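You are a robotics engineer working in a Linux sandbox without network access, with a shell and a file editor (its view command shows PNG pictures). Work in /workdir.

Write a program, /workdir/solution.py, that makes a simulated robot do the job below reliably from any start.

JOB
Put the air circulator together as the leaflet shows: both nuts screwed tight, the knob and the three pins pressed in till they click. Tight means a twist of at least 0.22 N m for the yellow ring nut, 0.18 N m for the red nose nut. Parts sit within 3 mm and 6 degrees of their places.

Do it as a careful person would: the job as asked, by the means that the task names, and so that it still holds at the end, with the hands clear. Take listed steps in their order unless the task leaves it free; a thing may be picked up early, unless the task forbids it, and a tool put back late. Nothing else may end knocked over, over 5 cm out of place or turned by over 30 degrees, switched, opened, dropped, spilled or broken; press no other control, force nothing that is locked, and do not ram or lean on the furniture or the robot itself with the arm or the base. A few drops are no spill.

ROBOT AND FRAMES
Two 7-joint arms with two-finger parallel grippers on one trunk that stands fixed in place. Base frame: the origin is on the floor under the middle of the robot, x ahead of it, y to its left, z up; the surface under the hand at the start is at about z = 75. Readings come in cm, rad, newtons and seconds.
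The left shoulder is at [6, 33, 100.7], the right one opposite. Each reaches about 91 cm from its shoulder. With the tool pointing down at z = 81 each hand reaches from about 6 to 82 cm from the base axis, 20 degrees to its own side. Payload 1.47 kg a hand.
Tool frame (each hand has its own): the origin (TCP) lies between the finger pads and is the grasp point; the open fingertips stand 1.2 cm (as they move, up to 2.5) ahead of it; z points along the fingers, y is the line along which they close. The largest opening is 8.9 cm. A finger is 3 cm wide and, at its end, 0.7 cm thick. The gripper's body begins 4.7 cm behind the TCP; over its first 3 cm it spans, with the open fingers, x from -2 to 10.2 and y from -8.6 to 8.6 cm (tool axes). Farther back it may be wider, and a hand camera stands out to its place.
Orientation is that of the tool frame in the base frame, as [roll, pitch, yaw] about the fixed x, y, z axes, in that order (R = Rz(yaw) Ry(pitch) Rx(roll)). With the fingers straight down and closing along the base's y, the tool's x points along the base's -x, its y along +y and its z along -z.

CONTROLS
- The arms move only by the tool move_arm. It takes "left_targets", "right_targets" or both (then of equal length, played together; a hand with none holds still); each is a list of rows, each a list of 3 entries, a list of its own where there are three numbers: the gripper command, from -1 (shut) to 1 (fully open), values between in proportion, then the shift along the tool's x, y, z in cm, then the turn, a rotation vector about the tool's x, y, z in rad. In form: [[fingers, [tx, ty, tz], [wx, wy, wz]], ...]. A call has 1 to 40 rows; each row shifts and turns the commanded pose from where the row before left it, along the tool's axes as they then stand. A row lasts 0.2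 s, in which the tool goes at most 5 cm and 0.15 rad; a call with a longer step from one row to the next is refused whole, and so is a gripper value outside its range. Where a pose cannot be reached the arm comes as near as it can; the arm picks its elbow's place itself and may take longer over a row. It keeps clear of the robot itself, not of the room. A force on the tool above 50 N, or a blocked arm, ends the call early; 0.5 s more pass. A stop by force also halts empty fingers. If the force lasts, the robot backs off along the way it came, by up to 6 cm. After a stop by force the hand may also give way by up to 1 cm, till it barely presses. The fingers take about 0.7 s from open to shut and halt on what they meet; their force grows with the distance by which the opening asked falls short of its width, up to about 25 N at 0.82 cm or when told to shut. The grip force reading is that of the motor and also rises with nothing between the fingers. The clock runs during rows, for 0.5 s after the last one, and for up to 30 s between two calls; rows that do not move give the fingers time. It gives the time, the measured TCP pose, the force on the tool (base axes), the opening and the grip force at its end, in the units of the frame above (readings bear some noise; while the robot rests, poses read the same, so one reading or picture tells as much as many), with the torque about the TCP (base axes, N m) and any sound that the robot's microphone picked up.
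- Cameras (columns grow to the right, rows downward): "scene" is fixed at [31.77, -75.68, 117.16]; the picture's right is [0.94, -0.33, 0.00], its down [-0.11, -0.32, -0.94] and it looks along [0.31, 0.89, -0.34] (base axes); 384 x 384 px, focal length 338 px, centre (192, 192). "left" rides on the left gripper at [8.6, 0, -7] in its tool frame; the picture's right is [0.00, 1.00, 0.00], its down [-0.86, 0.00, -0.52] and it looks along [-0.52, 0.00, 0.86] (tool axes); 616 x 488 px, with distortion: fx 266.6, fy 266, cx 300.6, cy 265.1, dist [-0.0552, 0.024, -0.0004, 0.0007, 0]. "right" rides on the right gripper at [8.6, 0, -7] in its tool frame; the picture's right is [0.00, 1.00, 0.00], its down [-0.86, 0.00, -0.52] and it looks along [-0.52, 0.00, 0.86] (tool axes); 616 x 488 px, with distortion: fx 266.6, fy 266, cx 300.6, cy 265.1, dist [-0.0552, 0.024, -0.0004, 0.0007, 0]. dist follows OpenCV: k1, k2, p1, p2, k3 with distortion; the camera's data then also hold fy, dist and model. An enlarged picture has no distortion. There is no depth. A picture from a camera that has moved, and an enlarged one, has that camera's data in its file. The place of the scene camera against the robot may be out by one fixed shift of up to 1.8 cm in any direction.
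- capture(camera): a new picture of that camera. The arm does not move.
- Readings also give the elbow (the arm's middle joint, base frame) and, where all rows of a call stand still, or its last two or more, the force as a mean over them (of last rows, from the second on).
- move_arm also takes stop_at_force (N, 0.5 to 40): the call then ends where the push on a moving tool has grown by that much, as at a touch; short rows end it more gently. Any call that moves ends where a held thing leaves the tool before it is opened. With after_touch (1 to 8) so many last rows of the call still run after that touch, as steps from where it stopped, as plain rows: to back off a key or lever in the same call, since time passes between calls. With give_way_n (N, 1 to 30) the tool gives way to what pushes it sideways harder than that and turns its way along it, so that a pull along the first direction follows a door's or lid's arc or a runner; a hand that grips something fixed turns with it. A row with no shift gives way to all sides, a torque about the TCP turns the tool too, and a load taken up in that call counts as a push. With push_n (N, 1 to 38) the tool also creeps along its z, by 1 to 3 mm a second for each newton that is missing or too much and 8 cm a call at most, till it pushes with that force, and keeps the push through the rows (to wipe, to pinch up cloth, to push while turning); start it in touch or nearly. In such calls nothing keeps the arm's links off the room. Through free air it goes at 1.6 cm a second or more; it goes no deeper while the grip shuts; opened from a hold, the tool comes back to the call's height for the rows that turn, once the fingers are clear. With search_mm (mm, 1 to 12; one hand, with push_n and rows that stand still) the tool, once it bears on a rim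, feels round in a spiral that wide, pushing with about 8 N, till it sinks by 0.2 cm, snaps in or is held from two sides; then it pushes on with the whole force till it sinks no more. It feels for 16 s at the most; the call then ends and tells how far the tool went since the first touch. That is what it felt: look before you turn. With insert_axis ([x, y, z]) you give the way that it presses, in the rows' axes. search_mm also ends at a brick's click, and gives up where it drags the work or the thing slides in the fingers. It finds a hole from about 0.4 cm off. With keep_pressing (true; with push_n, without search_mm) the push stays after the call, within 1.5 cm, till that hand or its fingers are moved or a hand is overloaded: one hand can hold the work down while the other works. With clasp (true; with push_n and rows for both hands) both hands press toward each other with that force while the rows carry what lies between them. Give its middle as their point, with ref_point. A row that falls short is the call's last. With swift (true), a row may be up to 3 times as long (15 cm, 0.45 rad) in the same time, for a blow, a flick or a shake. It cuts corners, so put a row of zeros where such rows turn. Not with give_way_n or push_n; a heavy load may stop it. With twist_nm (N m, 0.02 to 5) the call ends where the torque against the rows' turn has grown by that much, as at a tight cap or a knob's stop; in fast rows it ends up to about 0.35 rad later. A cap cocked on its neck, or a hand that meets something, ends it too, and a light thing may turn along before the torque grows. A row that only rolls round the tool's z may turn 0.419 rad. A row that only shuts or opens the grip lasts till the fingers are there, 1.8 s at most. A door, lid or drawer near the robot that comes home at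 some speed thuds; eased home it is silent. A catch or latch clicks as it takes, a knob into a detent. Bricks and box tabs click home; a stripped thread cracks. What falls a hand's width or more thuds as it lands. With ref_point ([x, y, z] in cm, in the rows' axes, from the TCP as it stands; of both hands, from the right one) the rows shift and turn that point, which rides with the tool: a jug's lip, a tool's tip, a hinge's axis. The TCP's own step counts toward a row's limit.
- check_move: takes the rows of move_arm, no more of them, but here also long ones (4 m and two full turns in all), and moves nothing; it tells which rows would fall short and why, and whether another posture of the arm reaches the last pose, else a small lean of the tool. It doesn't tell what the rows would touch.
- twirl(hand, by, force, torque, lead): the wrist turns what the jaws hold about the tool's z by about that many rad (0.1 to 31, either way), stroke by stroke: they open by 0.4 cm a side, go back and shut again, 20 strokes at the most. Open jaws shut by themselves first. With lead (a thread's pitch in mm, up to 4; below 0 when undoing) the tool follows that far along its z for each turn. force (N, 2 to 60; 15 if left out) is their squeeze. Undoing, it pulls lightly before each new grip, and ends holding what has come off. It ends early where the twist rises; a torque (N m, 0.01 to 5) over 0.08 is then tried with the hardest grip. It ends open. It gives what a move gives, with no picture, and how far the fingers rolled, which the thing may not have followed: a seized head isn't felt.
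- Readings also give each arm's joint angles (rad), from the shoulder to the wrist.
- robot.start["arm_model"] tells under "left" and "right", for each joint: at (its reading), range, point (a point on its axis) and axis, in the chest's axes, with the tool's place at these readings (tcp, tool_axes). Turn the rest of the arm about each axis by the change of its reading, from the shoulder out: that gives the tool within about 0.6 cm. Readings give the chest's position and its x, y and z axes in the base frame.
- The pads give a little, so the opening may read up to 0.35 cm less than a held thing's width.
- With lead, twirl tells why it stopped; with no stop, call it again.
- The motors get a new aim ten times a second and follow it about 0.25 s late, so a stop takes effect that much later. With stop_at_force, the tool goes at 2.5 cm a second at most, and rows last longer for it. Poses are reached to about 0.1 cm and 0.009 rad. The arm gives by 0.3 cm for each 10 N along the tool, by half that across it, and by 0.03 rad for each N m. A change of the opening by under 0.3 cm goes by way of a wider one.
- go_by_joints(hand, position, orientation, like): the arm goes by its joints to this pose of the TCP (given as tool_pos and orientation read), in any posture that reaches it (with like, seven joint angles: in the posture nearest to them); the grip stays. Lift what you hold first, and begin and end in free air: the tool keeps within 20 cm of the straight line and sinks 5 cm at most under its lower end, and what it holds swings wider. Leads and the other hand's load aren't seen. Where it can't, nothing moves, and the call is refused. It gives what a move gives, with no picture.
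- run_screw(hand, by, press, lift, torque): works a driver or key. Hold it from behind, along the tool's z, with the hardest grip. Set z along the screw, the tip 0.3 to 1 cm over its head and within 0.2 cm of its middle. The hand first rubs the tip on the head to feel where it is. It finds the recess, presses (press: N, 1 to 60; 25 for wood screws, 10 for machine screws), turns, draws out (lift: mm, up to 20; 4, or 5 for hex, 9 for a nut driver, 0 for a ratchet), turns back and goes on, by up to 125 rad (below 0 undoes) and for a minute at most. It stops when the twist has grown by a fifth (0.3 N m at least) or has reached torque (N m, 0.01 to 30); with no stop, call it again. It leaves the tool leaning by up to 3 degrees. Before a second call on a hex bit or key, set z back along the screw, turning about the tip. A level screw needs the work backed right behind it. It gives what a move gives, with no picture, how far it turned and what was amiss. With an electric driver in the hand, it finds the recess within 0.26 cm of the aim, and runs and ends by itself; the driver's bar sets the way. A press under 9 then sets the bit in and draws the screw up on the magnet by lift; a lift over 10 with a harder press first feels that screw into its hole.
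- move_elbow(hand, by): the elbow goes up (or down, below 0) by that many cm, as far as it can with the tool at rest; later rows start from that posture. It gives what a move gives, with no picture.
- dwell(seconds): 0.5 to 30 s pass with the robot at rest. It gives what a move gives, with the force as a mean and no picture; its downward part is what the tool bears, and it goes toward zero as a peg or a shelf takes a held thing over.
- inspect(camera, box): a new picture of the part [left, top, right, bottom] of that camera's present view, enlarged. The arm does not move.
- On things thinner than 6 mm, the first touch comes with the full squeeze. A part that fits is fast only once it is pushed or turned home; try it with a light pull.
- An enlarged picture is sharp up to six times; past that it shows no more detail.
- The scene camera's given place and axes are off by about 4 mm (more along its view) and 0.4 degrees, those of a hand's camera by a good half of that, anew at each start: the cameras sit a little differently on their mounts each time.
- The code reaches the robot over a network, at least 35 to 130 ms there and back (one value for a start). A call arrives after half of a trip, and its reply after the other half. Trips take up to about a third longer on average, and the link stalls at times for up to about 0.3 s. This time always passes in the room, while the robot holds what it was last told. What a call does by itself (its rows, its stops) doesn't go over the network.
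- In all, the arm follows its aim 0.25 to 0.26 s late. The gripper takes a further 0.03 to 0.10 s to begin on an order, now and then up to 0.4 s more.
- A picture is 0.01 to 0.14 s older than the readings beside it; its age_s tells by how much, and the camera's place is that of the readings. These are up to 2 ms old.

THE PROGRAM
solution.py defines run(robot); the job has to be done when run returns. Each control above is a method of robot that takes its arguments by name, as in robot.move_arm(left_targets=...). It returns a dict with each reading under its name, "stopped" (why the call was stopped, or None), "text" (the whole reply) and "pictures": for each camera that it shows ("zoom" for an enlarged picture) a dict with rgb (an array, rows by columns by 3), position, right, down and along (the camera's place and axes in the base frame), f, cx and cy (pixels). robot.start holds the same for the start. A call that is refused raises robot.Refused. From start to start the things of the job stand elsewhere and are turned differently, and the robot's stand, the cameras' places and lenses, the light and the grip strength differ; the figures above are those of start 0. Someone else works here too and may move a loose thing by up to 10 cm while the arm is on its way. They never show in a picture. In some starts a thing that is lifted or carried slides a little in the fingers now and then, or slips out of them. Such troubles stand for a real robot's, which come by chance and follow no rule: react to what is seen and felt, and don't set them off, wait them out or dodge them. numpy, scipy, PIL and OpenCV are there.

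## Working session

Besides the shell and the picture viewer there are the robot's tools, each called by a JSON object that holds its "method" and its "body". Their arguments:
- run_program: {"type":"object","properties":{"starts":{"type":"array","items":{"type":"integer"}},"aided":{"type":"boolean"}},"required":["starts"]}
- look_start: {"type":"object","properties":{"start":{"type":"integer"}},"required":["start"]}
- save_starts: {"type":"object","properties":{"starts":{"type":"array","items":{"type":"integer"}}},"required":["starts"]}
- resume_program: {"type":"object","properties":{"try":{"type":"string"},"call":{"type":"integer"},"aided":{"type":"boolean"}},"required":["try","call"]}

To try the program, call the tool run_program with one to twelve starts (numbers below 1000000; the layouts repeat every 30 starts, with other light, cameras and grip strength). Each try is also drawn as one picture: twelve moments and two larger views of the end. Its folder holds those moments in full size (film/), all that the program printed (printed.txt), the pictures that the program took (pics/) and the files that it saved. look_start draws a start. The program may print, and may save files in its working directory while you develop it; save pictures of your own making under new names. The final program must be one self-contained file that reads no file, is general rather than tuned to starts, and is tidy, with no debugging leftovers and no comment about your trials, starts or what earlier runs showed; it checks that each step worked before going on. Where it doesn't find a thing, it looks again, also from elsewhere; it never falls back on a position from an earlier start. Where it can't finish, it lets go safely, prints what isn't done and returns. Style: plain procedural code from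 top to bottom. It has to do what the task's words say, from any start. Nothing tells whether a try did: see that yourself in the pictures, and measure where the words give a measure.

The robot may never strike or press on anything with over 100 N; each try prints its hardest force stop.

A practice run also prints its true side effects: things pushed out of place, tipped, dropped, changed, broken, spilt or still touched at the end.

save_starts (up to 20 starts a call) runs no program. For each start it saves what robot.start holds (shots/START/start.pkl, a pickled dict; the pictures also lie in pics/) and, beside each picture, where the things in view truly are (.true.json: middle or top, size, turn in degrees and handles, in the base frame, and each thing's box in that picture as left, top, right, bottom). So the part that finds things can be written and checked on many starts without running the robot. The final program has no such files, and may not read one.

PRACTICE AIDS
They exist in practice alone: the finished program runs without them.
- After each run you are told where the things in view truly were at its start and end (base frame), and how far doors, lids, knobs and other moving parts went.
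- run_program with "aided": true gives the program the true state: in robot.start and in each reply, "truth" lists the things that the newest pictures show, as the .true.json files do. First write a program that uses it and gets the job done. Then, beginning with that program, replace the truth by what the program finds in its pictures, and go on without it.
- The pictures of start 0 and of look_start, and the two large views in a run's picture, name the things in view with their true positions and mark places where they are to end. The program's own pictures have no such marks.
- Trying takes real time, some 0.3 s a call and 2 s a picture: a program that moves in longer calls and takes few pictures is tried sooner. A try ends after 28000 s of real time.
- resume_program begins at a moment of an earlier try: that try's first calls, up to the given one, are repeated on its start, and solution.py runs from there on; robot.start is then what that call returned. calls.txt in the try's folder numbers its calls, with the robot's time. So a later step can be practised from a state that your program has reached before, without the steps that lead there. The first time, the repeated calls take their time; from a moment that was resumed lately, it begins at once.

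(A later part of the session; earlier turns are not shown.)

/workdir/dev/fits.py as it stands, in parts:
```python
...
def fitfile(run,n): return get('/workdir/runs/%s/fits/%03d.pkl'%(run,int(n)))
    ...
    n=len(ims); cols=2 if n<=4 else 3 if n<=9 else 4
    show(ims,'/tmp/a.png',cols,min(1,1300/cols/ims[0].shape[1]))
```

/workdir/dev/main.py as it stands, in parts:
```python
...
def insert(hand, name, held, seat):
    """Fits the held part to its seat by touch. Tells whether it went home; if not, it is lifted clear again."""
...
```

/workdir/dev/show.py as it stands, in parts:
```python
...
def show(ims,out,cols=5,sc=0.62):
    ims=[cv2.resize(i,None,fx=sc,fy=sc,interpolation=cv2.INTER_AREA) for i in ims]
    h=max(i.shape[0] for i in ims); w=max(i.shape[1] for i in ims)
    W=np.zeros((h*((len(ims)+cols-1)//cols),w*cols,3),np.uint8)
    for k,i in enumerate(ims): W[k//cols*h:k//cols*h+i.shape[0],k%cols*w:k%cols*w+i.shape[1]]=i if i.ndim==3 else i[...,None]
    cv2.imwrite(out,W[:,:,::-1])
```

{"method": "run_program", "body": {"starts": [60,61,62,63,64,65,66,67,68,69,70,71], "aided": true}}

```text
start 60: the program ran to its end; ended at 664 s after 318 calls; force stops 0; side effects: none; picture: runs/030_start60/film.png
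truly, at the start (base frame, cm): air circulator base middle [64.6, 11.0, 83.6], turned -90.0 degrees; white rear guard middle [72.3, 34.2, 78.2], turned -88.0 degrees; blue impeller middle [50.9, 34.2, 77.4], turned -71.0 degrees; black front guard middle [72.5, -19.0, 78.6], turned -90.0 degrees; grey speed knob middle [58.2, -13.4, 76.8], turned -72.0 degrees; yellow ring nut middle [47.8, 49.5, 76.6], turned -73.0 degrees; red nose nut middle [50.1, -18.0, 76.9], turned -70.0 degrees; orange push pin middle [48.8, -4.8, 77.2], turned 164.0 degrees; orange push pin middle [59.2, -30.7, 77.2], turned -127.0 degrees; orange push pin middle [57.5, -21.7, 77.2], turned -142.0 degrees; green work board middle [64.0, 11.0, 76.0], turned -90.0 degrees
truly, at the end (base frame, cm): air circulator base middle [64.6, 11.0, 83.6], turned -90.0 degrees; white rear guard middle [63.9, 25.7, 79.1], turned 20.0 degrees; blue impeller middle [50.9, 34.2, 77.4], turned -71.0 degrees; black front guard middle [72.5, -19.0, 78.6], turned -90.0 degrees; grey speed knob middle [54.8, 11.0, 78.8], turned -87.0 degrees; yellow ring nut middle [47.8, 49.5, 76.6], turned -73.0 degrees; red nose nut middle [50.1, -18.0, 76.9], turned -70.0 degrees; orange push pin middle [48.8, -4.8, 77.2], turned 164.0 degrees; orange push pin middle [59.2, -30.7, 77.2], turned -127.0 degrees; orange push pin middle [57.5, -21.7, 77.2], turned -142.0 degrees; base tier left door middle [58.6, 58.7, 87.1], turned to 0.0 degrees (shut 0.0, open 150.0); base tier front snap bead middle [69.5, 58.9, 96.7], slid to 0.0 (shut 0.0, open 0.4); base tier left side panel middle [46.0, 78.8, 87.2], turned to 90.0 degrees (shut 0.0, open 90.0); base tier door frame middle [69.5, 58.7, 84.6], turned to 90.0 degrees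 (shut 0.0, open 90.0)
truly, parts that move: base tier left door turns from 0 (shut) to 150 (open) degrees: 0 at the start, 0 to 0 on the way, 0 at the end; base tier left side panel turns from 0 (shut) to 90 (open) degrees: 90 at the start, 90 to 90 on the way, 90 at the end; base tier door frame turns from 0 (shut) to 90 (open) degrees: 90 at the start, 90 to 90 on the way, 90 at the end; base tier right door turns from 0 (shut) to 150 (open) degrees: 0 at the start, 0 to 0 on the way, 0 at the end; base tier front snap bead slides from 0 (shut) to 4 (open) mm: 0 at the start, 0 to 0 on the way, 0 at the end
===== knob ok L+0 x2
===== rear  FAILED L+0 
Not fitted: rear guard, ring nut, impeller, nose nut, front guard, pin, pin, pin

start 61: the program ran to its end; ended at 759 s after 343 calls; force stops 0; side effects: none; picture: runs/030_start61/film.png
truly, at the start (base frame, cm): air circulator base middle [64.6, 6.0, 83.6], turned -90.0 degrees; white rear guard middle [72.5, 36.0, 78.2], turned -90.0 degrees; blue impeller middle [55.8, 25.0, 77.4], turned -90.0 degrees; black front guard middle [69.2, -23.2, 78.6], turned -86.0 degrees; grey speed knob middle [49.6, -35.7, 76.8], turned 95.0 degrees; yellow ring nut middle [45.4, 39.2, 76.6], turned -124.0 degrees; red nose nut middle [61.6, -39.3, 76.4], turned 169.0 degrees; orange push pin middle [63.0, -7.9, 77.2], turned -137.0 degrees; orange push pin middle [50.0, -5.0, 77.2], turned 79.0 degrees; orange push pin middle [49.0, -9.3, 77.2], turned -54.0 degrees; green work board middle [64.0, 6.0, 76.0], turned -90.0 degrees
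truly, at the end (base frame, cm): air circulator base middle [64.6, 6.0, 83.6], turned -90.0 degrees; white rear guard middle [68.9, 18.2, 80.4], turned -78.0 degrees; blue impeller middle [56.1, 24.9, 77.4], turned -85.0 degrees; black front guard middle [69.2, -23.2, 78.6], turned -86.0 degrees; grey speed knob middle [54.8, 6.0, 78.8], turned 113.0 degrees; yellow ring nut middle [45.4, 39.2, 76.6], turned -124.0 degrees; red nose nut middle [61.6, -39.3, 76.4], turned 169.0 degrees; orange push pin middle [63.0, -7.9, 77.2], turned -137.0 degrees; orange push pin middle [50.0, -5.0, 77.2], turned 79.0 degrees; orange push pin middle [49.0, -9.3, 77.2], turned -54.0 degrees; base tier left door middle [59.4, 53.1, 87.1], turned to 0.0 degrees (shut 0.0, open 150.0); base tier left snap bead middle [47.1, 73.3, 96.7], slid to 0.0 (shut 0.0, open 0.4); base tier front snap bead middle [70.3, 53.3, 96.7], slid to 0.0 (shut 0.0, open 0.4); base tier left side panel middle [47.0, 73.3, 87.2], turned to 90.0 degrees (shut 0.0, open 90.0); base tier door frame middle [70.3, 53.1, 84.6], turned to 90.0 degrees (shut 0.0, open 90.0)
truly, parts that move: base tier left door turns from 0 (shut) to 150 (open) degrees: 0 at the start, 0 to 0 on the way, 0 at the end; base tier left side panel turns from 0 (shut) to 90 (open) degrees: 90 at the start, 90 to 90 on the way, 90 at the end; base tier door frame turns from 0 (shut) to 90 (open) degrees: 90 at the start, 90 to 90 on the way, 90 at the end; base tier right door turns from 0 (shut) to 150 (open) degrees: 0 at the start, 0 to 0 on the way, 0 at the end; base tier front snap bead slides from 0 (shut) to 4 (open) mm: 0 at the start, 0 to 0 on the way, 0 at the end; base tier left snap bead slides from 0 (shut) to 4 (open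) mm: 0 at the start, 0 to 0 on the way, 0 at the end
===== rear  FAILED L+0 
Not fitted: rear guard, ring nut, impeller, nose nut, front guard, pin, pin, pin

start 62: the program ran to its end; ended at 556 s after 233 calls; force stops 0; side effects: none; picture: runs/030_start62/film.png
truly, at the start (base frame, cm): air circulator base middle [69.6, 11.0, 83.6], turned -90.0 degrees; white rear guard middle [77.5, 41.0, 78.2], turned -90.0 degrees; blue impeller middle [60.8, 30.0, 77.4], turned -90.0 degrees; black front guard middle [76.6, -22.3, 78.6], turned 85.0 degrees; grey speed knob middle [52.3, -4.2, 76.8], turned -34.0 degrees; yellow ring nut middle [59.9, 43.2, 76.6], turned 6.0 degrees; red nose nut middle [62.6, -4.5, 76.9], turned 103.0 degrees; orange push pin middle [51.8, 1.3, 77.2], turned 11.0 degrees; orange push pin middle [51.4, 11.1, 77.2], turned -116.0 degrees; orange push pin middle [60.1, -30.9, 77.2], turned 37.0 degrees; green work board middle [69.0, 11.0, 76.0], turned -90.0 degrees
truly, at the end (base frame, cm): air circulator base middle [67.8, 11.3, 83.6], turned -91.0 degrees; white rear guard middle [71.2, 11.3, 87.2], turned -91.0 degrees; blue impeller middle [60.8, 30.0, 77.4], turned -90.0 degrees; black front guard middle [76.6, -22.3, 78.6], turned 85.0 degrees; grey speed knob middle [58.0, 11.4, 78.8], turned -24.0 degrees; yellow ring nut middle [70.7, 15.0, 86.2], turned -19.0 degrees; red nose nut middle [62.6, -4.5, 76.9], turned 103.0 degrees; orange push pin middle [51.8, 1.3, 77.2], turned 11.0 degrees; orange push pin middle [51.4, 11.1, 77.2], turned -116.0 degrees; orange push pin middle [60.1, -30.9, 77.2], turned 37.0 degrees; base tier left door middle [64.2, 58.0, 87.1], turned to 0.0 degrees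 (shut 0.0, open 150.0); base tier front snap bead middle [75.1, 58.2, 96.7], slid to 0.0 (shut 0.0, open 0.4); base tier left side panel middle [51.9, 78.3, 87.2], turned to 90.0 degrees (shut 0.0, open 90.0)
truly, parts that move: base tier left door turns from 0 (shut) to 150 (open) degrees: 0 at the start, 0 to 0 on the way, 0 at the end; base tier front snap bead slides from 0 (shut) to 4 (open) mm: 0 at the start, 0 to 0 on the way, 0 at the end; base tier left side panel turns from 0 (shut) to 90 (open) degrees: 90 at the start, 90 to 90 on the way, 90 at the end; base tier door frame turns from 0 (shut) to 90 (open) degrees: 90 at the start, 90 to 90 on the way, 90 at the end; base tier right door turns from 0 (shut) to 150 (open) degrees: 0 at the start, 0 to 0 on the way, 0 at the end
===== ring  FAILED L+15 x25
Not fitted: ring nut, impeller, nose nut, front guard, pin, pin, pin

start 63: the program ran to its end; ended at 481 s after 219 calls; force stops 0; side effects: none; picture: runs/030_start63/film.png
truly, at the start (base frame, cm): air circulator base middle [64.6, 1.0, 83.6], turned -90.0 degrees; white rear guard middle [72.5, 31.0, 78.2], turned -90.0 degrees; blue impeller middle [55.8, 20.0, 77.4], turned -90.0 degrees; black front guard middle [78.2, -36.1, 78.6], turned -107.0 degrees; grey speed knob middle [47.4, -1.9, 76.8], turned 144.0 degrees; yellow ring nut middle [50.4, 40.2, 76.6], turned 165.0 degrees; red nose nut middle [50.2, -21.4, 76.9], turned -122.0 degrees; orange push pin middle [61.2, -15.1, 77.2], turned 15.0 degrees; orange push pin middle [61.6, -41.2, 77.2], turned -156.0 degrees; orange push pin middle [51.3, -34.7, 77.2], turned -128.0 degrees; green work board middle [64.0, 1.0, 76.0], turned -90.0 degrees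; base tier left door middle [60.3, 48.2, 87.1], turned to 0.0 degrees (shut 0.0, open 150.0); base tier front snap bead middle [71.2, 48.6, 96.7], slid to 0.0 (shut 0.0, open 0.4)
truly, at the end (base frame, cm): air circulator base middle [63.0, 1.2, 83.6], turned -89.0 degrees; white rear guard middle [66.4, 1.2, 87.2], turned -90.0 degrees; blue impeller middle [55.8, 20.0, 77.4], turned -90.0 degrees; black front guard middle [78.2, -36.1, 78.6], turned -107.0 degrees; grey speed knob middle [53.2, 1.1, 78.8], turned 170.0 degrees; yellow ring nut middle [67.0, 5.0, 86.2], turned 141.0 degrees; red nose nut middle [50.2, -21.4, 76.9], turned -122.0 degrees; orange push pin middle [61.2, -15.1, 77.2], turned 15.0 degrees; orange push pin middle [61.6, -41.2, 77.2], turned -156.0 degrees; orange push pin middle [51.3, -34.7, 77.2], turned -128.0 degrees; base tier left snap bead middle [47.6, 68.1, 96.7], slid to 0.0 (shut 0.0, open 0.4); base tier left door middle [60.3, 48.2, 87.1], turned to 0.0 degrees (shut 0.0, open 150.0); base tier left side panel middle [47.4, 68.1, 87.2], turned to 90.0 degrees (shut 0.0, open 90.0); base tier front snap bead middle [71.2, 48.6, 96.7], slid to 0.0 (shut 0.0, open 0.4); base tier door frame middle [71.2, 48.4, 84.6], turned to 90.0 degrees (shut 0.0, open 90.0)
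truly, parts that move: base tier left door turns from 0 (shut) to 150 (open) degrees: 0 at the start, 0 to 0 on the way, 0 at the end; base tier front snap bead slides from 0 (shut) to 4 (open) mm: 0 at the start, 0 to 0 on the way, 0 at the end; base tier left side panel turns from 0 (shut) to 90 (open) degrees: 90 at the start, 90 to 90 on the way, 90 at the end; base tier door frame turns from 0 (shut) to 90 (open) degrees: 90 at the start, 90 to 90 on the way, 90 at the end; base tier right door turns from 0 (shut) to 150 (open) degrees: 0 at the start, 0 to 0 on the way, 0 at the end; base tier left snap bead slides from 0 (shut) to 4 (open) mm: 0 at the start, 0 to 0 on the way, 0 at the end
===== ring  FAILED L+22 x26
Not fitted: ring nut, impeller, nose nut, front guard, pin, pin, pin

start 64: the program ran to its end; ended at 732 s after 314 calls; force stops 0; side effects: none; picture: runs/030_start64/film.png
truly, at the start (base frame, cm): air circulator base middle [69.6, 11.0, 83.6], turned -90.0 degrees; white rear guard middle [77.5, 41.0, 78.2], turned -90.0 degrees; blue impeller middle [60.8, 30.0, 77.4], turned -90.0 degrees; black front guard middle [80.2, -27.1, 78.6], turned 150.0 degrees; grey speed knob middle [54.0, -18.1, 76.8], turned 45.0 degrees; yellow ring nut middle [58.1, 50.7, 76.6], turned -78.0 degrees; red nose nut middle [50.8, -2.6, 76.9], turned 84.0 degrees; orange push pin middle [62.2, -34.0, 76.3], turned 66.0 degrees; orange push pin middle [62.6, -20.8, 77.2], turned -25.0 degrees; orange push pin middle [51.3, -8.4, 77.2], turned -110.0 degrees; green work board middle [69.0, 11.0, 76.0], turned -90.0 degrees
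truly, at the end (base frame, cm): air circulator base middle [67.5, 10.9, 83.6], turned -89.0 degrees; white rear guard middle [71.0, 10.9, 87.2], turned -90.0 degrees; blue impeller middle [68.9, 13.2, 89.3], turned -103.0 degrees; black front guard middle [80.2, -27.1, 78.6], turned 150.0 degrees; grey speed knob middle [57.7, 10.8, 78.8], turned 81.0 degrees; yellow ring nut middle [69.9, 10.9, 85.9], turned -43.0 degrees; red nose nut middle [50.8, -2.6, 76.9], turned 84.0 degrees; orange push pin middle [62.2, -34.0, 76.3], turned 66.0 degrees; orange push pin middle [62.6, -20.8, 77.2], turned -25.0 degrees; orange push pin middle [51.3, -8.4, 77.2], turned -110.0 degrees; base tier left door middle [63.6, 58.7, 87.1], turned to 0.0 degrees (shut 0.0, open 150.0); base tier front snap bead middle [74.5, 58.9, 96.7], slid to 0.0 (shut 0.0, open 0.4); base tier left side panel middle [51.0, 78.8, 87.2], turned to 90.0 degrees (shut 0.0, open 90.0)
truly, parts that move: base tier left door turns from 0 (shut) to 150 (open) degrees: 0 at the start, 0 to 0 on the way, 0 at the end; base tier left side panel turns from 0 (shut) to 90 (open) degrees: 90 at the start, 90 to 90 on the way, 90 at the end; base tier door frame turns from 0 (shut) to 90 (open) degrees: 90 at the start, 90 to 90 on the way, 90 at the end; base tier front snap bead slides from 0 (shut) to 4 (open) mm: 0 at the start, 0 to 0 on the way, 0 at the end; base tier right door turns from 0 (shut) to 150 (open) degrees: 0 at the start, 0 to 0 on the way, 0 at the end
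===== impel FAILED L+15 
Not fitted: impeller, nose nut, front guard, pin, pin, pin

start 65: the program ran to its end; ended at 817 s after 342 calls; force stops 0; side effects: none; picture: runs/030_start65/film.png
truly, at the start (base frame, cm): air circulator base middle [69.6, 11.0, 83.6], turned -90.0 degrees; white rear guard middle [77.5, 41.0, 78.2], turned -90.0 degrees; blue impeller middle [56.5, 32.8, 77.4], turned 68.0 degrees; black front guard middle [78.5, -29.0, 78.6], turned -45.0 degrees; grey speed knob middle [51.6, -14.9, 76.8], turned -132.0 degrees; yellow ring nut middle [57.7, 47.4, 76.6], turned 32.0 degrees; red nose nut middle [63.3, -10.1, 76.9], turned 44.0 degrees; orange push pin middle [51.7, -31.1, 77.2], turned 129.0 degrees; orange push pin middle [57.8, -31.4, 77.2], turned 64.0 degrees; orange push pin middle [49.2, -22.3, 77.2], turned -119.0 degrees
truly, at the end (base frame, cm): air circulator base middle [67.6, 11.3, 83.6], turned -90.0 degrees; white rear guard middle [71.0, 11.2, 87.2], turned -90.0 degrees; blue impeller middle [65.7, 17.5, 91.1], turned 53.0 degrees; black front guard middle [78.5, -29.0, 78.6], turned -45.0 degrees; grey speed knob middle [57.8, 11.3, 78.8], turned -147.0 degrees; yellow ring nut middle [70.0, 11.3, 85.9], turned -52.0 degrees; red nose nut middle [63.3, -10.1, 76.9], turned 44.0 degrees; orange push pin middle [51.7, -31.1, 77.2], turned 129.0 degrees; orange push pin middle [57.8, -31.4, 77.2], turned 64.0 degrees; orange push pin middle [49.2, -22.3, 77.2], turned -119.0 degrees; base tier left door middle [63.6, 58.7, 87.1], turned to 0.0 degrees (shut 0.0, open 150.0); base tier front snap bead middle [74.5, 58.9, 96.7], slid to 0.0 (shut 0.0, open 0.4); base tier left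 side panel middle [51.0, 78.8, 87.2], turned to 90.0 degrees (shut 0.0, open 90.0)
truly, parts that move: base tier left door turns from 0 (shut) to 150 (open) degrees: 0 at the start, 0 to 0 on the way, 0 at the end; base tier left side panel turns from 0 (shut) to 90 (open) degrees: 90 at the start, 90 to 90 on the way, 90 at the end; base tier door frame turns from 0 (shut) to 90 (open) degrees: 90 at the start, 90 to 90 on the way, 90 at the end; base tier front snap bead slides from 0 (shut) to 4 (open) mm: 0 at the start, 0 to 0 on the way, 0 at the end; base tier right door turns from 0 (shut) to 150 (open) degrees: 0 at the start, 0 to 0 on the way, 0 at the end
===== impel FAILED L+15 
Not fitted: impeller, nose nut, front guard, pin, pin, pin

start 66: the program ran to its end; ended at 993 s after 380 calls; force stops 0; side effects: none; picture: runs/030_start66/film.png
truly, at the start (base frame, cm): air circulator base middle [64.6, 1.0, 83.6], turned -90.0 degrees; white rear guard middle [72.5, 31.0, 78.2], turned -90.0 degrees; blue impeller middle [52.0, 20.1, 77.4], turned 89.0 degrees; black front guard middle [78.6, -36.9, 78.6], turned -117.0 degrees; grey speed knob middle [48.7, 7.0, 76.8], turned 16.0 degrees; yellow ring nut middle [54.6, 33.4, 76.6], turned -177.0 degrees; red nose nut middle [47.1, -10.6, 76.9], turned -106.0 degrees; orange push pin middle [58.9, -43.5, 76.3], turned -141.0 degrees; orange push pin middle [49.4, -17.7, 77.2], turned -43.0 degrees; orange push pin middle [52.0, -41.7, 77.2], turned 171.0 degrees; green work board middle [64.0, 1.0, 76.0], turned -90.0 degrees
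truly, at the end (base frame, cm): air circulator base middle [63.1, 1.1, 83.6], turned -90.0 degrees; white rear guard middle [66.6, 1.1, 87.2], turned -90.0 degrees; blue impeller middle [65.2, 1.2, 88.6], turned 77.0 degrees; black front guard middle [78.6, -36.9, 78.6], turned -117.0 degrees; grey speed knob middle [53.3, 1.1, 78.8], turned 34.0 degrees; yellow ring nut middle [65.5, 1.1, 85.9], turned 101.0 degrees; red nose nut middle [59.5, -1.2, 87.7], turned -62.0 degrees; orange push pin middle [58.9, -43.5, 76.3], turned -141.0 degrees; orange push pin middle [49.4, -17.7, 77.2], turned -43.0 degrees; orange push pin middle [52.0, -41.7, 77.2], turned 171.0 degrees; base tier left snap bead middle [46.2, 68.8, 96.7], slid to 0.0 (shut 0.0, open 0.4); base tier left door middle [58.6, 48.7, 87.1], turned to 0.0 degrees (shut 0.0, open 150.0); base tier left side panel middle [46.0, 68.8, 87.2], turned to 90.0 degrees (shut 0.0, open 90.0); base tier front snap bead middle [69.5, 48.9, 96.7], slid to 0.0 (shut 0.0, open 0.4); base tier door frame middle [69.5, 48.7, 84.6], turned to 90.0 degrees (shut 0.0, open 90.0)
truly, parts that move: base tier left door turns from 0 (shut) to 150 (open) degrees: 0 at the start, 0 to 0 on the way, 0 at the end; base tier left side panel turns from 0 (shut) to 90 (open) degrees: 90 at the start, 90 to 90 on the way, 90 at the end; base tier front snap bead slides from 0 (shut) to 4 (open) mm: 0 at the start, 0 to 0 on the way, 0 at the end; base tier door frame turns from 0 (shut) to 90 (open) degrees: 90 at the start, 90 to 90 on the way, 90 at the end; base tier right door turns from 0 (shut) to 150 (open) degrees: 0 at the start, 0 to 0 on the way, 0 at the end; base tier left snap bead slides from 0 (shut) to 4 (open)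 mm: 0 at the start, 0 to 0 on the way, 0 at the end
===== nose  FAILED L+0 x16
Not fitted: nose nut, front guard, pin, pin, pin

start 67: the program ran to its end; ended at 639 s after 229 calls; force stops 0; side effects: none; picture: runs/030_start67/film.png
truly, at the start (base frame, cm): air circulator base middle [64.1, 6.8, 83.6], turned -90.0 degrees; white rear guard middle [72.2, 36.8, 78.2], turned -90.0 degrees; blue impeller middle [55.4, 25.9, 77.4], turned -90.0 degrees; black front guard middle [71.8, -26.9, 78.6], turned -171.0 degrees; grey speed knob middle [46.0, -25.5, 76.8], turned -167.0 degrees; yellow ring nut middle [55.0, 38.0, 76.6], turned -36.0 degrees; red nose nut middle [63.9, -8.3, 76.9], turned 62.0 degrees; orange push pin middle [49.2, 0.9, 77.2], turned 4.0 degrees; orange push pin middle [53.3, -11.7, 77.2], turned 101.0 degrees; orange push pin middle [56.9, -18.5, 77.2], turned -120.0 degrees
truly, at the end (base frame, cm): air circulator base middle [64.1, 6.8, 83.6], turned -90.0 degrees; white rear guard middle [67.5, 6.8, 87.2], turned -91.0 degrees; blue impeller middle [66.8, 6.7, 88.6], turned -113.0 degrees; black front guard middle [71.8, -26.8, 78.6], turned -171.0 degrees; grey speed knob middle [54.3, 6.9, 78.8], turned -119.0 degrees; yellow ring nut middle [66.5, 6.8, 85.9], turned -122.0 degrees; red nose nut middle [64.0, 0.7, 88.4], turned 65.0 degrees; orange push pin middle [49.2, 0.9, 77.2], turned 4.0 degrees; orange push pin middle [53.3, -11.7, 77.2], turned 101.0 degrees; orange push pin middle [56.9, -18.5, 77.2], turned -120.0 degrees; base tier left door middle [58.6, 53.7, 87.1], turned to 0.0 degrees (shut 0.0, open 150.0); base tier left snap bead middle [46.2, 73.8, 96.7], slid to 0.0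 (shut 0.0, open 0.4); base tier front snap bead middle [69.5, 53.9, 96.7], slid to 0.0 (shut 0.0, open 0.4); base tier left side panel middle [46.0, 73.8, 87.2], turned to 90.0 degrees (shut 0.0, open 90.0); base tier door frame middle [69.5, 53.7, 84.6], turned to 90.0 degrees (shut 0.0, open 90.0)
truly, parts that move: base tier left door turns from 0 (shut) to 150 (open) degrees: 0 at the start, 0 to 0 on the way, 0 at the end; base tier left side panel turns from 0 (shut) to 90 (open) degrees: 90 at the start, 90 to 90 on the way, 90 at the end; base tier door frame turns from 0 (shut) to 90 (open) degrees: 90 at the start, 90 to 90 on the way, 90 at the end; base tier right door turns from 0 (shut) to 150 (open) degrees: 0 at the start, 0 to 0 on the way, 0 at the end; base tier front snap bead slides from 0 (shut) to 4 (open) mm: 0 at the start, 0 to 0 on the way, 0 at the end; base tier left snap bead slides from 0 (shut) to 4 (open) mm: 0 at the start, 0 to 0 on the way, 0 at the end
===== nose  FAILED R+30 x31
Not fitted: nose nut, front guard, pin, pin, pin

start 68: the program ran to its end; ended at 1443 s after 505 calls; force stops 0; side effects: none; picture: runs/030_start68/film.png
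truly, at the start (base frame, cm): air circulator base middle [69.6, 11.0, 83.6], turned -90.0 degrees; white rear guard middle [77.5, 41.0, 78.2], turned -90.0 degrees; blue impeller middle [60.8, 30.0, 77.4], turned -90.0 degrees; black front guard middle [83.5, -23.1, 78.6], turned -81.0 degrees; grey speed knob middle [64.8, -28.1, 76.8], turned -179.0 degrees; yellow ring nut middle [57.2, 47.9, 76.6], turned 26.0 degrees; red nose nut middle [52.6, 15.3, 76.9], turned 123.0 degrees; orange push pin middle [54.0, -5.7, 77.2], turned 79.0 degrees; orange push pin middle [54.2, 3.2, 77.2], turned -170.0 degrees; orange push pin middle [65.2, -2.4, 77.2], turned 20.0 degrees; base tier left door middle [65.0, 57.6, 87.1], turned to 0.0 degrees (shut 0.0, open 150.0); base tier front snap bead middle [75.9, 57.9, 96.7], slid to 0.0 (shut 0.0, open 0.4); green work board middle [69.0, 11.0, 76.0], turned -90.0 degrees; base tier door frame middle [75.9, 57.7, 84.6], turned to 90.0 degrees (shut 0.0, open 90.0)
truly, at the end (base frame, cm): air circulator base middle [67.3, 11.1, 83.6], turned -90.0 degrees; white rear guard middle [70.7, 11.1, 87.2], turned -90.0 degrees; blue impeller middle [70.0, 11.1, 88.6], turned -92.0 degrees; black front guard middle [84.6, -6.9, 78.6], turned 151.0 degrees; grey speed knob middle [57.5, 11.1, 78.8], turned -139.0 degrees; yellow ring nut middle [69.7, 11.1, 85.9], turned -47.0 degrees; red nose nut middle [69.7, 11.1, 91.1], turned 155.0 degrees; orange push pin middle [54.0, -5.7, 77.2], turned 79.0 degrees; orange push pin middle [54.2, 3.2, 77.2], turned -170.0 degrees; orange push pin middle [65.2, -2.4, 77.2], turned 20.0 degrees; base tier left door middle [65.0, 57.6, 87.1], turned to 0.0 degrees (shut 0.0, open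 150.0); base tier left side panel middle [52.4, 77.7, 87.2], turned to 90.0 degrees (shut 0.0, open 90.0); base tier front snap bead middle [75.9, 57.9, 96.7], slid to 0.0 (shut 0.0, open 0.4)
truly, parts that move: base tier left door turns from 0 (shut) to 150 (open) degrees: 0 at the start, 0 to 0 on the way, 0 at the end; base tier front snap bead slides from 0 (shut) to 4 (open) mm: 0 at the start, 0 to 0 on the way, 0 at the end; base tier door frame turns from 0 (shut) to 90 (open) degrees: 90 at the start, 90 to 90 on the way, 90 at the end; base tier left side panel turns from 0 (shut) to 90 (open) degrees: 90 at the start, 90 to 90 on the way, 90 at the end; base tier right door turns from 0 (shut) to 150 (open) degrees: 0 at the start, 0 to 0 on the way, 0 at the end
===== front FAILED R+30 
Not fitted: front guard, pin, pin, pin

start 69: the program ran to its end; ended at 1368 s after 492 calls; force stops 0; side effects: none; picture: runs/030_start69/film.png
truly, at the start (base frame, cm): air circulator base middle [59.3, 15.7, 83.6], turned -90.0 degrees; white rear guard middle [67.4, 45.7, 78.2], turned -90.0 degrees; blue impeller middle [50.7, 34.8, 77.4], turned -90.0 degrees; black front guard middle [63.3, -21.2, 78.6], turned 88.0 degrees; grey speed knob middle [44.3, -5.3, 76.8], turned 99.0 degrees; yellow ring nut middle [52.2, 54.1, 76.6], turned 61.0 degrees; red nose nut middle [48.3, -26.2, 76.9], turned 123.0 degrees; orange push pin middle [44.0, -25.1, 77.2], turned -72.0 degrees; orange push pin middle [45.5, -18.2, 77.2], turned 83.0 degrees; orange push pin middle [61.9, -4.4, 77.2], turned 64.0 degrees; green work board middle [58.7, 15.7, 76.0], turned -90.0 degrees
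truly, at the end (base frame, cm): air circulator base middle [59.4, 15.7, 83.6], turned -90.0 degrees; white rear guard middle [61.3, 14.8, 87.2], turned 149.0 degrees; blue impeller middle [62.1, 15.6, 88.6], turned -111.0 degrees; black front guard middle [61.0, -3.6, 78.6], turned -84.0 degrees; grey speed knob middle [49.6, 15.8, 78.8], turned 102.0 degrees; yellow ring nut middle [61.8, 15.7, 85.9], turned 86.0 degrees; red nose nut middle [61.8, 15.7, 91.1], turned 68.0 degrees; orange push pin middle [43.0, -23.8, 76.7], turned -142.0 degrees; orange push pin middle [45.5, -18.2, 77.2], turned 83.0 degrees; orange push pin middle [57.9, -0.2, 76.7], turned 11.0 degrees; base tier left door middle [53.8, 62.8, 87.1], turned to 0.0 degrees (shut 0.0, open 150.0); base tier front snap bead middle [64.7, 63.2, 96.7], slid to 0.0 (shut 0.0, open 0.4); base tier door frame middle [64.7, 63.0, 84.6], turned to 90.0 degrees (shut 0.0, open 90.0)
truly, parts that move: base tier left door turns from 0 (shut) to 150 (open) degrees: 0 at the start, 0 to 0 on the way, 0 at the end; base tier door frame turns from 0 (shut) to 90 (open) degrees: 90 at the start, 90 to 90 on the way, 90 at the end; base tier right door turns from 0 (shut) to 150 (open) degrees: 0 at the start, 0 to 0 on the way, 0 at the end; base tier front snap bead slides from 0 (shut) to 4 (open) mm: 0 at the start, 0 to 0 on the way, 0 at the end; base tier left side panel turns from 0 (shut) to 90 (open) degrees: 90 at the start, 90 to 90 on the way, 90 at the end
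===== front FAILED R+22 
Not fitted: front guard, pin, pin, pin

start 70: the program ran to its end; ended at 862 s after 324 calls; force stops 0; side effects: none; picture: runs/030_start70/film.png
truly, at the start (base frame, cm): air circulator base middle [59.2, -0.5, 83.6], turned -90.0 degrees; white rear guard middle [68.0, 32.7, 78.2], turned 84.0 degrees; blue impeller middle [46.9, 19.1, 77.4], turned -171.0 degrees; black front guard middle [63.5, -38.0, 78.6], turned -164.0 degrees; grey speed knob middle [45.2, -37.6, 76.8], turned 12.0 degrees; yellow ring nut middle [47.1, 38.4, 76.6], turned -175.0 degrees; red nose nut middle [40.4, -38.2, 76.9], turned -105.0 degrees; orange push pin middle [43.6, -16.8, 77.2], turned 85.0 degrees; orange push pin middle [44.8, -28.6, 77.2], turned -23.0 degrees; orange push pin middle [40.3, -12.8, 77.2], turned 76.0 degrees; green work board middle [58.6, -0.5, 76.0], turned -90.0 degrees
truly, at the end (base frame, cm): air circulator base middle [59.2, -0.6, 83.6], turned -90.0 degrees; white rear guard middle [61.0, 0.3, 87.2], turned 30.0 degrees; blue impeller middle [61.6, -0.9, 88.6], turned 174.0 degrees; black front guard middle [62.6, -0.5, 91.8], turned -90.0 degrees; grey speed knob middle [49.4, -0.6, 78.8], turned 56.0 degrees; yellow ring nut middle [61.6, -0.5, 85.9], turned -160.0 degrees; red nose nut middle [61.6, -0.5, 91.1], turned -86.0 degrees; orange push pin middle [71.6, -0.6, 90.0], turned 74.0 degrees; orange push pin middle [73.3, -1.3, 76.7], turned -133.0 degrees; orange push pin middle [56.5, 8.2, 90.0], turned 72.0 degrees; base tier left snap bead middle [43.1, 66.8, 96.7], slid to 0.0 (shut 0.0, open 0.4); base tier left door middle [55.7, 46.8, 87.1], turned to 0.0 degrees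 (shut 0.0, open 150.0); base tier front snap bead middle [66.6, 47.2, 96.7], slid to 0.0 (shut 0.0, open 0.4); base tier left side panel middle [42.9, 66.8, 87.2], turned to 90.0 degrees (shut 0.0, open 90.0); base tier door frame middle [66.6, 47.0, 84.6], turned to 90.0 degrees (shut 0.0, open 90.0)
truly, parts that move: base tier left door turns from 0 (shut) to 150 (open) degrees: 0 at the start, 0 to 0 on the way, 0 at the end; base tier left side panel turns from 0 (shut) to 90 (open) degrees: 90 at the start, 90 to 90 on the way, 90 at the end; base tier door frame turns from 0 (shut) to 90 (open) degrees: 90 at the start, 90 to 90 on the way, 90 at the end; base tier right door turns from 0 (shut) to 150 (open) degrees: 0 at the start, 0 to 0 on the way, 0 at the end; base tier front snap bead slides from 0 (shut) to 4 (open) mm: 0 at the start, 0 to 0 on the way, 0 at the end; base tier left snap bead slides from 0 (shut) to 4 (open) mm: 0 at the start, 0 to 0 on the way, 0 at the end
===== pin ok R+15 x2
Not fitted: pin

start 71: the program ran to its end; ended at 1031 s after 346 calls; force stops 0; side effects: none; picture: runs/030_start71/film.png
truly, at the start (base frame, cm): air circulator base middle [69.6, 6.0, 83.6], turned -90.0 degrees; white rear guard middle [77.5, 36.0, 78.2], turned -90.0 degrees; blue impeller middle [57.6, 25.9, 77.4], turned -92.0 degrees; black front guard middle [75.5, -21.8, 78.6], turned -74.0 degrees; grey speed knob middle [54.7, -24.9, 76.8], turned 8.0 degrees; yellow ring nut middle [58.6, 44.6, 76.6], turned 164.0 degrees; red nose nut middle [50.7, -10.5, 76.9], turned 67.0 degrees; orange push pin middle [50.9, -36.1, 77.2], turned 111.0 degrees; orange push pin middle [54.4, -41.0, 76.3], turned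 -30.0 degrees; orange push pin middle [62.7, -38.9, 76.3], turned -39.0 degrees; green work board middle [69.0, 6.0, 76.0], turned -90.0 degrees
truly, at the end (base frame, cm): air circulator base middle [65.6, 5.9, 83.6], turned -90.0 degrees; white rear guard middle [69.1, 6.0, 87.2], turned -90.0 degrees; blue impeller middle [68.3, 5.8, 88.6], turned -109.0 degrees; black front guard middle [69.1, 6.0, 91.8], turned -90.0 degrees; grey speed knob middle [55.8, 5.9, 78.8], turned 48.0 degrees; yellow ring nut middle [68.0, 6.0, 85.9], turned -171.0 degrees; red nose nut middle [68.0, 6.0, 91.1], turned 69.0 degrees; orange push pin middle [63.0, 14.7, 90.0], turned 114.0 degrees; orange push pin middle [91.3, 1.9, 76.3], turned 164.0 degrees; orange push pin middle [78.2, 6.0, 90.0], turned -122.0 degrees; base tier left door middle [66.3, 52.9, 87.1], turned to 0.0 degrees (shut 0.0, open 150.0); base tier left side panel middle [53.7, 73.0, 87.2], turned to 90.0 degrees (shut 0.0, open 90.0); base tier front snap bead middle [77.2, 53.1, 96.7], slid to 0.0 (shut 0.0, open 0.4)
truly, parts that move: base tier left door turns from 0 (shut) to 150 (open) degrees: 0 at the start, 0 to 0 on the way, 0 at the end; base tier left side panel turns from 0 (shut) to 90 (open) degrees: 90 at the start, 90 to 90 on the way, 90 at the end; base tier front snap bead slides from 0 (shut) to 4 (open) mm: 0 at the start, 0 to 0 on the way, 0 at the end; base tier door frame turns from 0 (shut) to 90 (open) degrees: 90 at the start, 90 to 90 on the way, 90 at the end; base tier right door turns from 0 (shut) to 150 (open) degrees: 0 at the start, 0 to 0 on the way, 0 at the end
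===== pin ok R+38 x14
Not fitted: pin
```

```bash
cd /workdir; for s in 60 61 62 63 64 65 66 67 68 69 70 71; do echo "== $s"; n=$(grep -n "HOOK DROP" runs/030_start$s/log.txt | cut -d: -f1); tail -n +$n runs/030_start$s/log.txt | grep "HOOK\|fit_round_part\|fit_guard.*guard score\|plan\|right_way\|< pick_up\|chart" | sed 's/moved \[[^]]*\] //' | tr -s ' ' | head -7 | cut -c1-170; done
```

```text
== 60
 73 139.4 HOOK DROP rear guard [67.6 13.97 93.35] [67. 11. 84.9]
 81 152.9 fit#13 fit_guard rear guard score 0.15 [67. 10.94 84.94] tilt 1.3 yaw 14.8 | err [ 2.68 -13.7 10.94] yaw 110 tilt 16
 81 152.9 fit#15 fit_guard rear guard score 0.16 [67. 10.93 84.86] tilt 1.8 yaw -22.9 | err [ 2.68 -13.69 10.86] yaw 110 tilt 16
 89 168.5 chart imp:51/34=1.10 rea:64/25=0.55,86/-12=0.20,87/13=0.19 fro:72/-19=0.79,85/9=0.34 rin:48/49=1.00 nos:50/-18=0.97 pin:59/-31=0.85,58/-22=0.82,49/-5=0.77,60/-3
 93 177.4 fit#17 fit_guard rear guard score 0.26 [64.34 24.33 76.19] tilt 2.2 yaw -0.4 | err [ 0.08 -0.25 2.19] yaw 110 tilt 16
 93 177.4 fit#19 fit_guard rear guard score 0.29 [64.36 24.28 76.34] tilt 3.0 yaw 47.3 | err [ 0.11 -0.27 2.34] yaw 110 tilt 16
 99 198.3 fit#20 fit_guard rear guard score 0.09 [ 86.72 -12.21 76.01] tilt 0.4 yaw 104.9 | err [ 22.45 -36.89 2.01] yaw 110 tilt 16
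== 61
 70 129.8 HOOK DROP rear guard [68.28 15.77 93.18] [66.97 6.06 84.9 ]
 78 142.1 fit#11 fit_guard rear guard score 0.14 [66.87 6.12 85.12] tilt 0.9 yaw 89.7 | err [ -0.93 -11.88 12.72] yaw 12 tilt 29
 78 142.1 fit#13 fit_guard rear guard score 0.14 [66.86 6.11 85.11] tilt 1.0 yaw -55.1 | err [ -0.94 -11.89 12.71] yaw 12 tilt 29
 85 154.1 chart imp:55/24=1.01 rea:67/23=0.32 fro:68/-23=0.85,86/-3=0.42,89/24=0.25 rin:45/39=0.91 nos:61/-39=0.72,60/-35=0.23 pin:49/-9=0.94,50/-5=0.90,63/-8=0.88
 89 162.3 fit#15 fit_guard rear guard score 0.13 [67.1 23.05 75.94] tilt 0.8 yaw 14.9 | err [-0.7 5.1 3.54] yaw 12 tilt 29
 89 162.3 fit#17 fit_guard rear guard score 0.15 [67.1 23.04 75.88] tilt 1.3 yaw 59.2 | err [-0.67 5.09 3.48] yaw 12 tilt 29
 111 195.5 chart imp:55/24=0.96 rea:69/19=0.40,70/-25=0.16 fro:68/-23=0.89,90/21=0.23,85/-7=0.16 rin:45/39=0.96 nos:61/-39=0.88 pin:63/-8=0.91,50/-5=0.88,49/-9=0.86
== 62
 106 212.4 HOOK DROP ring nut [69.42 14.19 93.48] [70.29 11.34 85.9 ]
 120 240.5 chart imp:60/29=1.08 fro:78/-22=0.85,90/23=0.32 rin: nos:62/-4=0.88 pin:52/1=0.97,51/11=0.89,60/-31=0.82,59/-29=0.23
 128 254.7 fit#23 fit_round_part ring nut score 0.79 [70.64 15.17 85.51] tilt 8.7 yaw 0.2 | err [-0.03 0.07 0.41] yaw 71 tilt 8
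 128 254.7 fit#24 fit_round_part ring nut score 0.80 [70.63 15.18 85.49] tilt 9.0 yaw -119.3 | err [-0.04 0.08 0.39] yaw 71 tilt 8
 128 254.7 plan ring nut NONE
 128 254.7 plan ring nut NONE
 128 254.7 plan ring nut NONE
== 63
 112 215.2 HOOK DROP ring nut [62.72 7.6 93.35] [65.34 1.11 85.9 ]
 126 241.8 chart imp:55/20=1.10 fro:77/-36=0.91,84/17=0.31,85/-13=0.31 rin: nos:50/-21=0.94 pin:62/-41=0.90,61/-15=0.90,52/-35=0.89,62/-43=0.34,52/-36=0.31
 134 255.8 fit#23 fit_round_part ring nut score 0.50 [67. 5.06 85.73] tilt 8.0 yaw 0.2 | err [-0.09 0.03 0.63] yaw 231 tilt 171
 134 255.8 fit#24 fit_round_part ring nut score 0.50 [67. 5.06 85.73] tilt 8.0 yaw 0.2 | err [-0.09 0.03 0.63] yaw 231 tilt 171
 134 255.8 fit#26 right_way_round ring nut score 0.62 [66.9 4.91 86.99] tilt 171.7 yaw 0.5 | err [-0.05 0. 1.89] yaw 231 tilt 171
 134 255.8 plan ring nut NONE
 134 255.8 plan ring nut NONE
== 64
 142 428.7 HOOK DROP impeller [68.74 12.98 93.28] [69.86 10.86 87.1 ]
 155 454.2 chart imp: fro:81/-26=0.88,91/11=0.35,90/40=0.27 nos:51/-3=0.95 pin:62/-34=0.92,51/-8=0.92,63/-21=0.85,61/-32=0.35
 175 482.1 chart imp: fro:81/-26=0.90,91/37=0.18,91/8=0.17 nos:51/-3=0.98 pin:62/-34=0.94,51/-9=0.92,63/-21=0.87,62/-32=0.20
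 186 500.6 chart imp: fro:81/-26=0.90,91/10=0.39,89/38=0.28 nos:51/-3=0.93 pin:62/-34=0.93,51/-8=0.90,63/-21=0.89,61/-32=0.34
 206 527.0 chart imp: fro:81/-26=0.89,92/37=0.22,91/9=0.21 nos:51/-3=0.97 pin:62/-34=0.94,51/-9=0.93,63/-21=0.87,62/-32=0.20
 217 551.8 chart imp: fro:81/-26=0.90,91/10=0.42,91/40=0.26 nos:51/-3=0.97 pin:62/-34=0.92,51/-8=0.90,63/-21=0.85,61/-32=0.34
 237 578.1 chart imp: fro:81/-26=0.90,91/9=0.22,91/37=0.21 nos:51/-3=0.97 pin:62/-34=0.93,51/-8=0.93,63/-21=0.89,62/-32=0.21
== 65
 145 442.8 HOOK DROP impeller [66.38 17.4 93.39] [69.87 11.25 87.1 ]
 159 471.1 chart imp: fro:78/-29=0.88,89/-3=0.43,89/26=0.29 nos:63/-10=0.93 pin:58/-31=0.82,52/-31=0.78,49/-22=0.77,58/-33=0.21,52/-33=0.21
 179 499.8 chart imp:70/27=0.26 fro:78/-30=0.88,90/15=0.22,91/30=0.18 nos:63/-10=0.95 pin:58/-31=0.90,52/-31=0.86,49/-22=0.84
 184 510.4 fit#29 fit_round_part impeller score 0.01 [70.46 26.73 75.89] tilt 0.1 yaw 0.0 | err [ 4.41 9.5 -13.01] yaw 143 tilt 4
 184 510.4 fit#30 fit_round_part impeller score 0.01 [71.03 27.77 76.18] tilt 23.4 yaw -120.0 | err [ 4.68 10.03 -12.72] yaw 143 tilt 4
 194 531.2 chart imp: fro:78/-30=0.88,88/-3=0.43,89/26=0.29 nos:63/-10=0.92 pin:49/-22=0.85,58/-31=0.85,52/-31=0.80,58/-33=0.23,52/-33=0.21
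 214 559.8 chart imp:70/27=0.25 fro:78/-30=0.88,90/16=0.22,91/32=0.22 nos:63/-10=0.97 pin:58/-32=0.90,52/-31=0.83,49/-22=0.83
== 66
 184 497.5 HOOK DROP nose nut [62.87 -0.43 93.53] [65.6 1.19 90.8 ]
 198 522.7 chart fro:78/-36=0.88,88/-16=0.31,86/22=0.28 nos: pin:59/-43=0.93,50/-18=0.90,52/-42=0.85,58/-41=0.36,52/-44=0.32
 207 544.7 fit#34 fit_round_part nose nut score 0.36 [59.19 -1.11 87.18] tilt 13.8 yaw 0.9 | err [-0.09 0.06 1.58] yaw 28 tilt 135
 207 544.7 fit#35 fit_round_part nose nut score 0.50 [60. -1.18 86.93] tilt 52.3 yaw -178.0 | err [-0.25 0.01 1.33] yaw 28 tilt 135
 207 544.7 fit#37 right_way_round nose nut score 0.59 [58.83 -1.24 88.12] tilt 131.7 yaw -178.1 | err [ 0.04 -0.04 2.52] yaw 28 tilt 135
 207 544.7 plan nose nut NONE
 207 544.7 plan nose nut NONE
== 67
 157 441.6 HOOK DROP nose nut [65.31 0.52 93.43] [66.42 6.85 90.8 ]
 172 464.7 chart fro:72/-26=0.86,85/-2=0.33,84/20=0.31 nos: pin:49/1=0.83,53/-12=0.81,57/-18=0.75,58/-20=0.29,54/-14=0.24
 180 485.1 fit#33 fit_round_part nose nut score 0.80 [64.32 0.81 87.57] tilt 18.5 yaw -0.8 | err [0.03 0.04 0.77] yaw 155 tilt 19
 180 485.1 fit#34 fit_round_part nose nut score 0.80 [64.32 0.81 87.57] tilt 18.5 yaw 122.6 | err [0.03 0.04 0.77] yaw 155 tilt 19
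 180 485.1 plan nose nut NONE
 180 485.1 plan nose nut NONE
 180 485.1 plan nose nut NONE
== 68
 208 699.3 HOOK DROP front guard [70.68 8.31 93.88] [69.76 11.1 89.1 ]
 219 719.1 fit#40 fit_guard front guard score 0.32 [69.73 11.11 88.39] tilt 0.1 yaw 0.5 | err [-0.78 2.42 0.19] yaw 1 tilt 6
 219 719.1 fit#42 fit_guard front guard score 0.31 [69.73 11.13 88.4 ] tilt 0.2 yaw -0.6 | err [-0.77 2.46 0.2 ] yaw 1 tilt 6
 230 736.4 chart fro:89/-6=0.45,91/26=0.28 pin:54/3=0.83,54/-6=0.80,65/-2=0.72
 234 747.7 fit#45 fit_guard front guard score 0.03 [89.74 -5.89 76.01] tilt 0.2 yaw 105.1 | err [ 19.24 -14.56 -12.19] yaw 1 tilt 6
 234 747.7 fit#47 fit_guard front guard score 0.03 [89.78 -5.86 76.03] tilt 0.1 yaw 50.2 | err [ 19.27 -14.54 -12.17] yaw 1 tilt 6
 240 771.8 fit#48 fit_guard front guard score 0.08 [90.32 25.44 75.97] tilt 0.5 yaw 105.1 | err [ 19.8 16.77 -12.23] yaw 1 tilt 6
== 69
 204 661.6 HOOK DROP front guard [62.01 7.79 94.11] [61.8 15.72 89.1 ]
 215 684.0 fit#39 fit_guard front guard score 0.44 [61.86 15.67 88.33] tilt 0.5 yaw -0.3 | err [ 1.97 19.37 12.43] yaw 6 tilt 180
 215 684.0 fit#41 fit_guard front guard score 0.44 [61.87 15.68 88.32] tilt 0.5 yaw 0.1 | err [ 1.98 19.38 12.42] yaw 6 tilt 180
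 223 705.7 chart fro:82/27=0.29,59/-2=0.28 pin:46/-18=0.89,43/-22=0.44,43/-24=0.35
 227 718.7 fit#43 fit_guard front guard score 0.06 [81.7 26.64 75.78] tilt 0.7 yaw 15.0 | err [21.83 30.35 -0.12] yaw 6 tilt 180
 227 718.7 fit#45 fit_guard front guard score 0.07 [81.75 26.56 75.75] tilt 0.6 yaw 1.6 | err [21.87 30.27 -0.15] yaw 6 tilt 180
 233 740.1 fit#46 fit_guard front guard score 0.13 [59.04 -2.98 75.96] tilt 0.8 yaw 14.7 | err [-0.9 0.72 0.06] yaw 6 tilt 180
== 70
 283 791.0 HOOK DROP pin [69.08 -3.46 95.04] [71.73 -0.48 88.68]
 297 811.4 chart pin:44/-17=0.80,73/-1=0.41,44/-19=0.17
 301 820.9 fit#55 fit_round_part pin score 0.72 [ 43.73 -16.69 75.9 ] tilt 4.6 yaw 0.0 | err [0.03 0.07 0. ] yaw 175 tilt 0
 301 820.9 plan pin R+15 grip [-0.43 0.12 4.43] roll -0.2>-0.5 stretch 28>62 
 306 830.4 < pick_up [-1.58 0. 4.18]
== 71
 282 875.6 HOOK DROP pin [77.48 4.88 93.91] [78.24 6.04 88.68]
 299 917.7 chart pin:63/-39=0.91,89/-0=0.89,89/3=0.39,91/1=0.39
 303 926.0 fit#53 fit_round_part pin score 0.14 [89.47 -0.77 76.16] tilt 4.4 yaw 0.0 | err [-1.82 -2.57 1.16] yaw 254 tilt 180
 303 926.0 fit#54 fit_round_part pin score 0.63 [91.35 1.76 73.79] tilt 3.9 yaw -0.0 | err [ 0.1 -0.07 -1.21] yaw 254 tilt 180
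 303 926.0 fit#56 right_way_round pin score 0.79 [91.41 1.87 77.44] tilt 177.7 yaw 0.0 | err [ 0.08 -0.07 2.44] yaw 254 tilt 180
 303 926.0 plan pin NONE
 303 926.0 plan pin NONE
```

```bash
cd /workdir; python3 - <<'E'
import sys,glob; sys.path.insert(0,'dev')
from fits import *
ims=[]
for s in range(60,72):
    run='030_start%d'%s
    L=open(f'runs/{run}/log.txt').read().split('HOOK DROP')[1]
    import re
    m_=re.search(r'fit#(\d+) (track_fan|fit_guard)',L)
    f=fitfile(run,m_[1]); v=f['views'][0]
    im=cv2.resize((255*(v['rgb']/255)**.8).astype(np.uint8),None,fx=.65,fy=.65,interpolation=cv2.INTER_AREA); cv2.putText(im,str(s),(5,20),0,.7,(255,255,0),2); ims.append(im)
show(ims,'/tmp/a.png',3,1)
E
```

```text
(no output)
```

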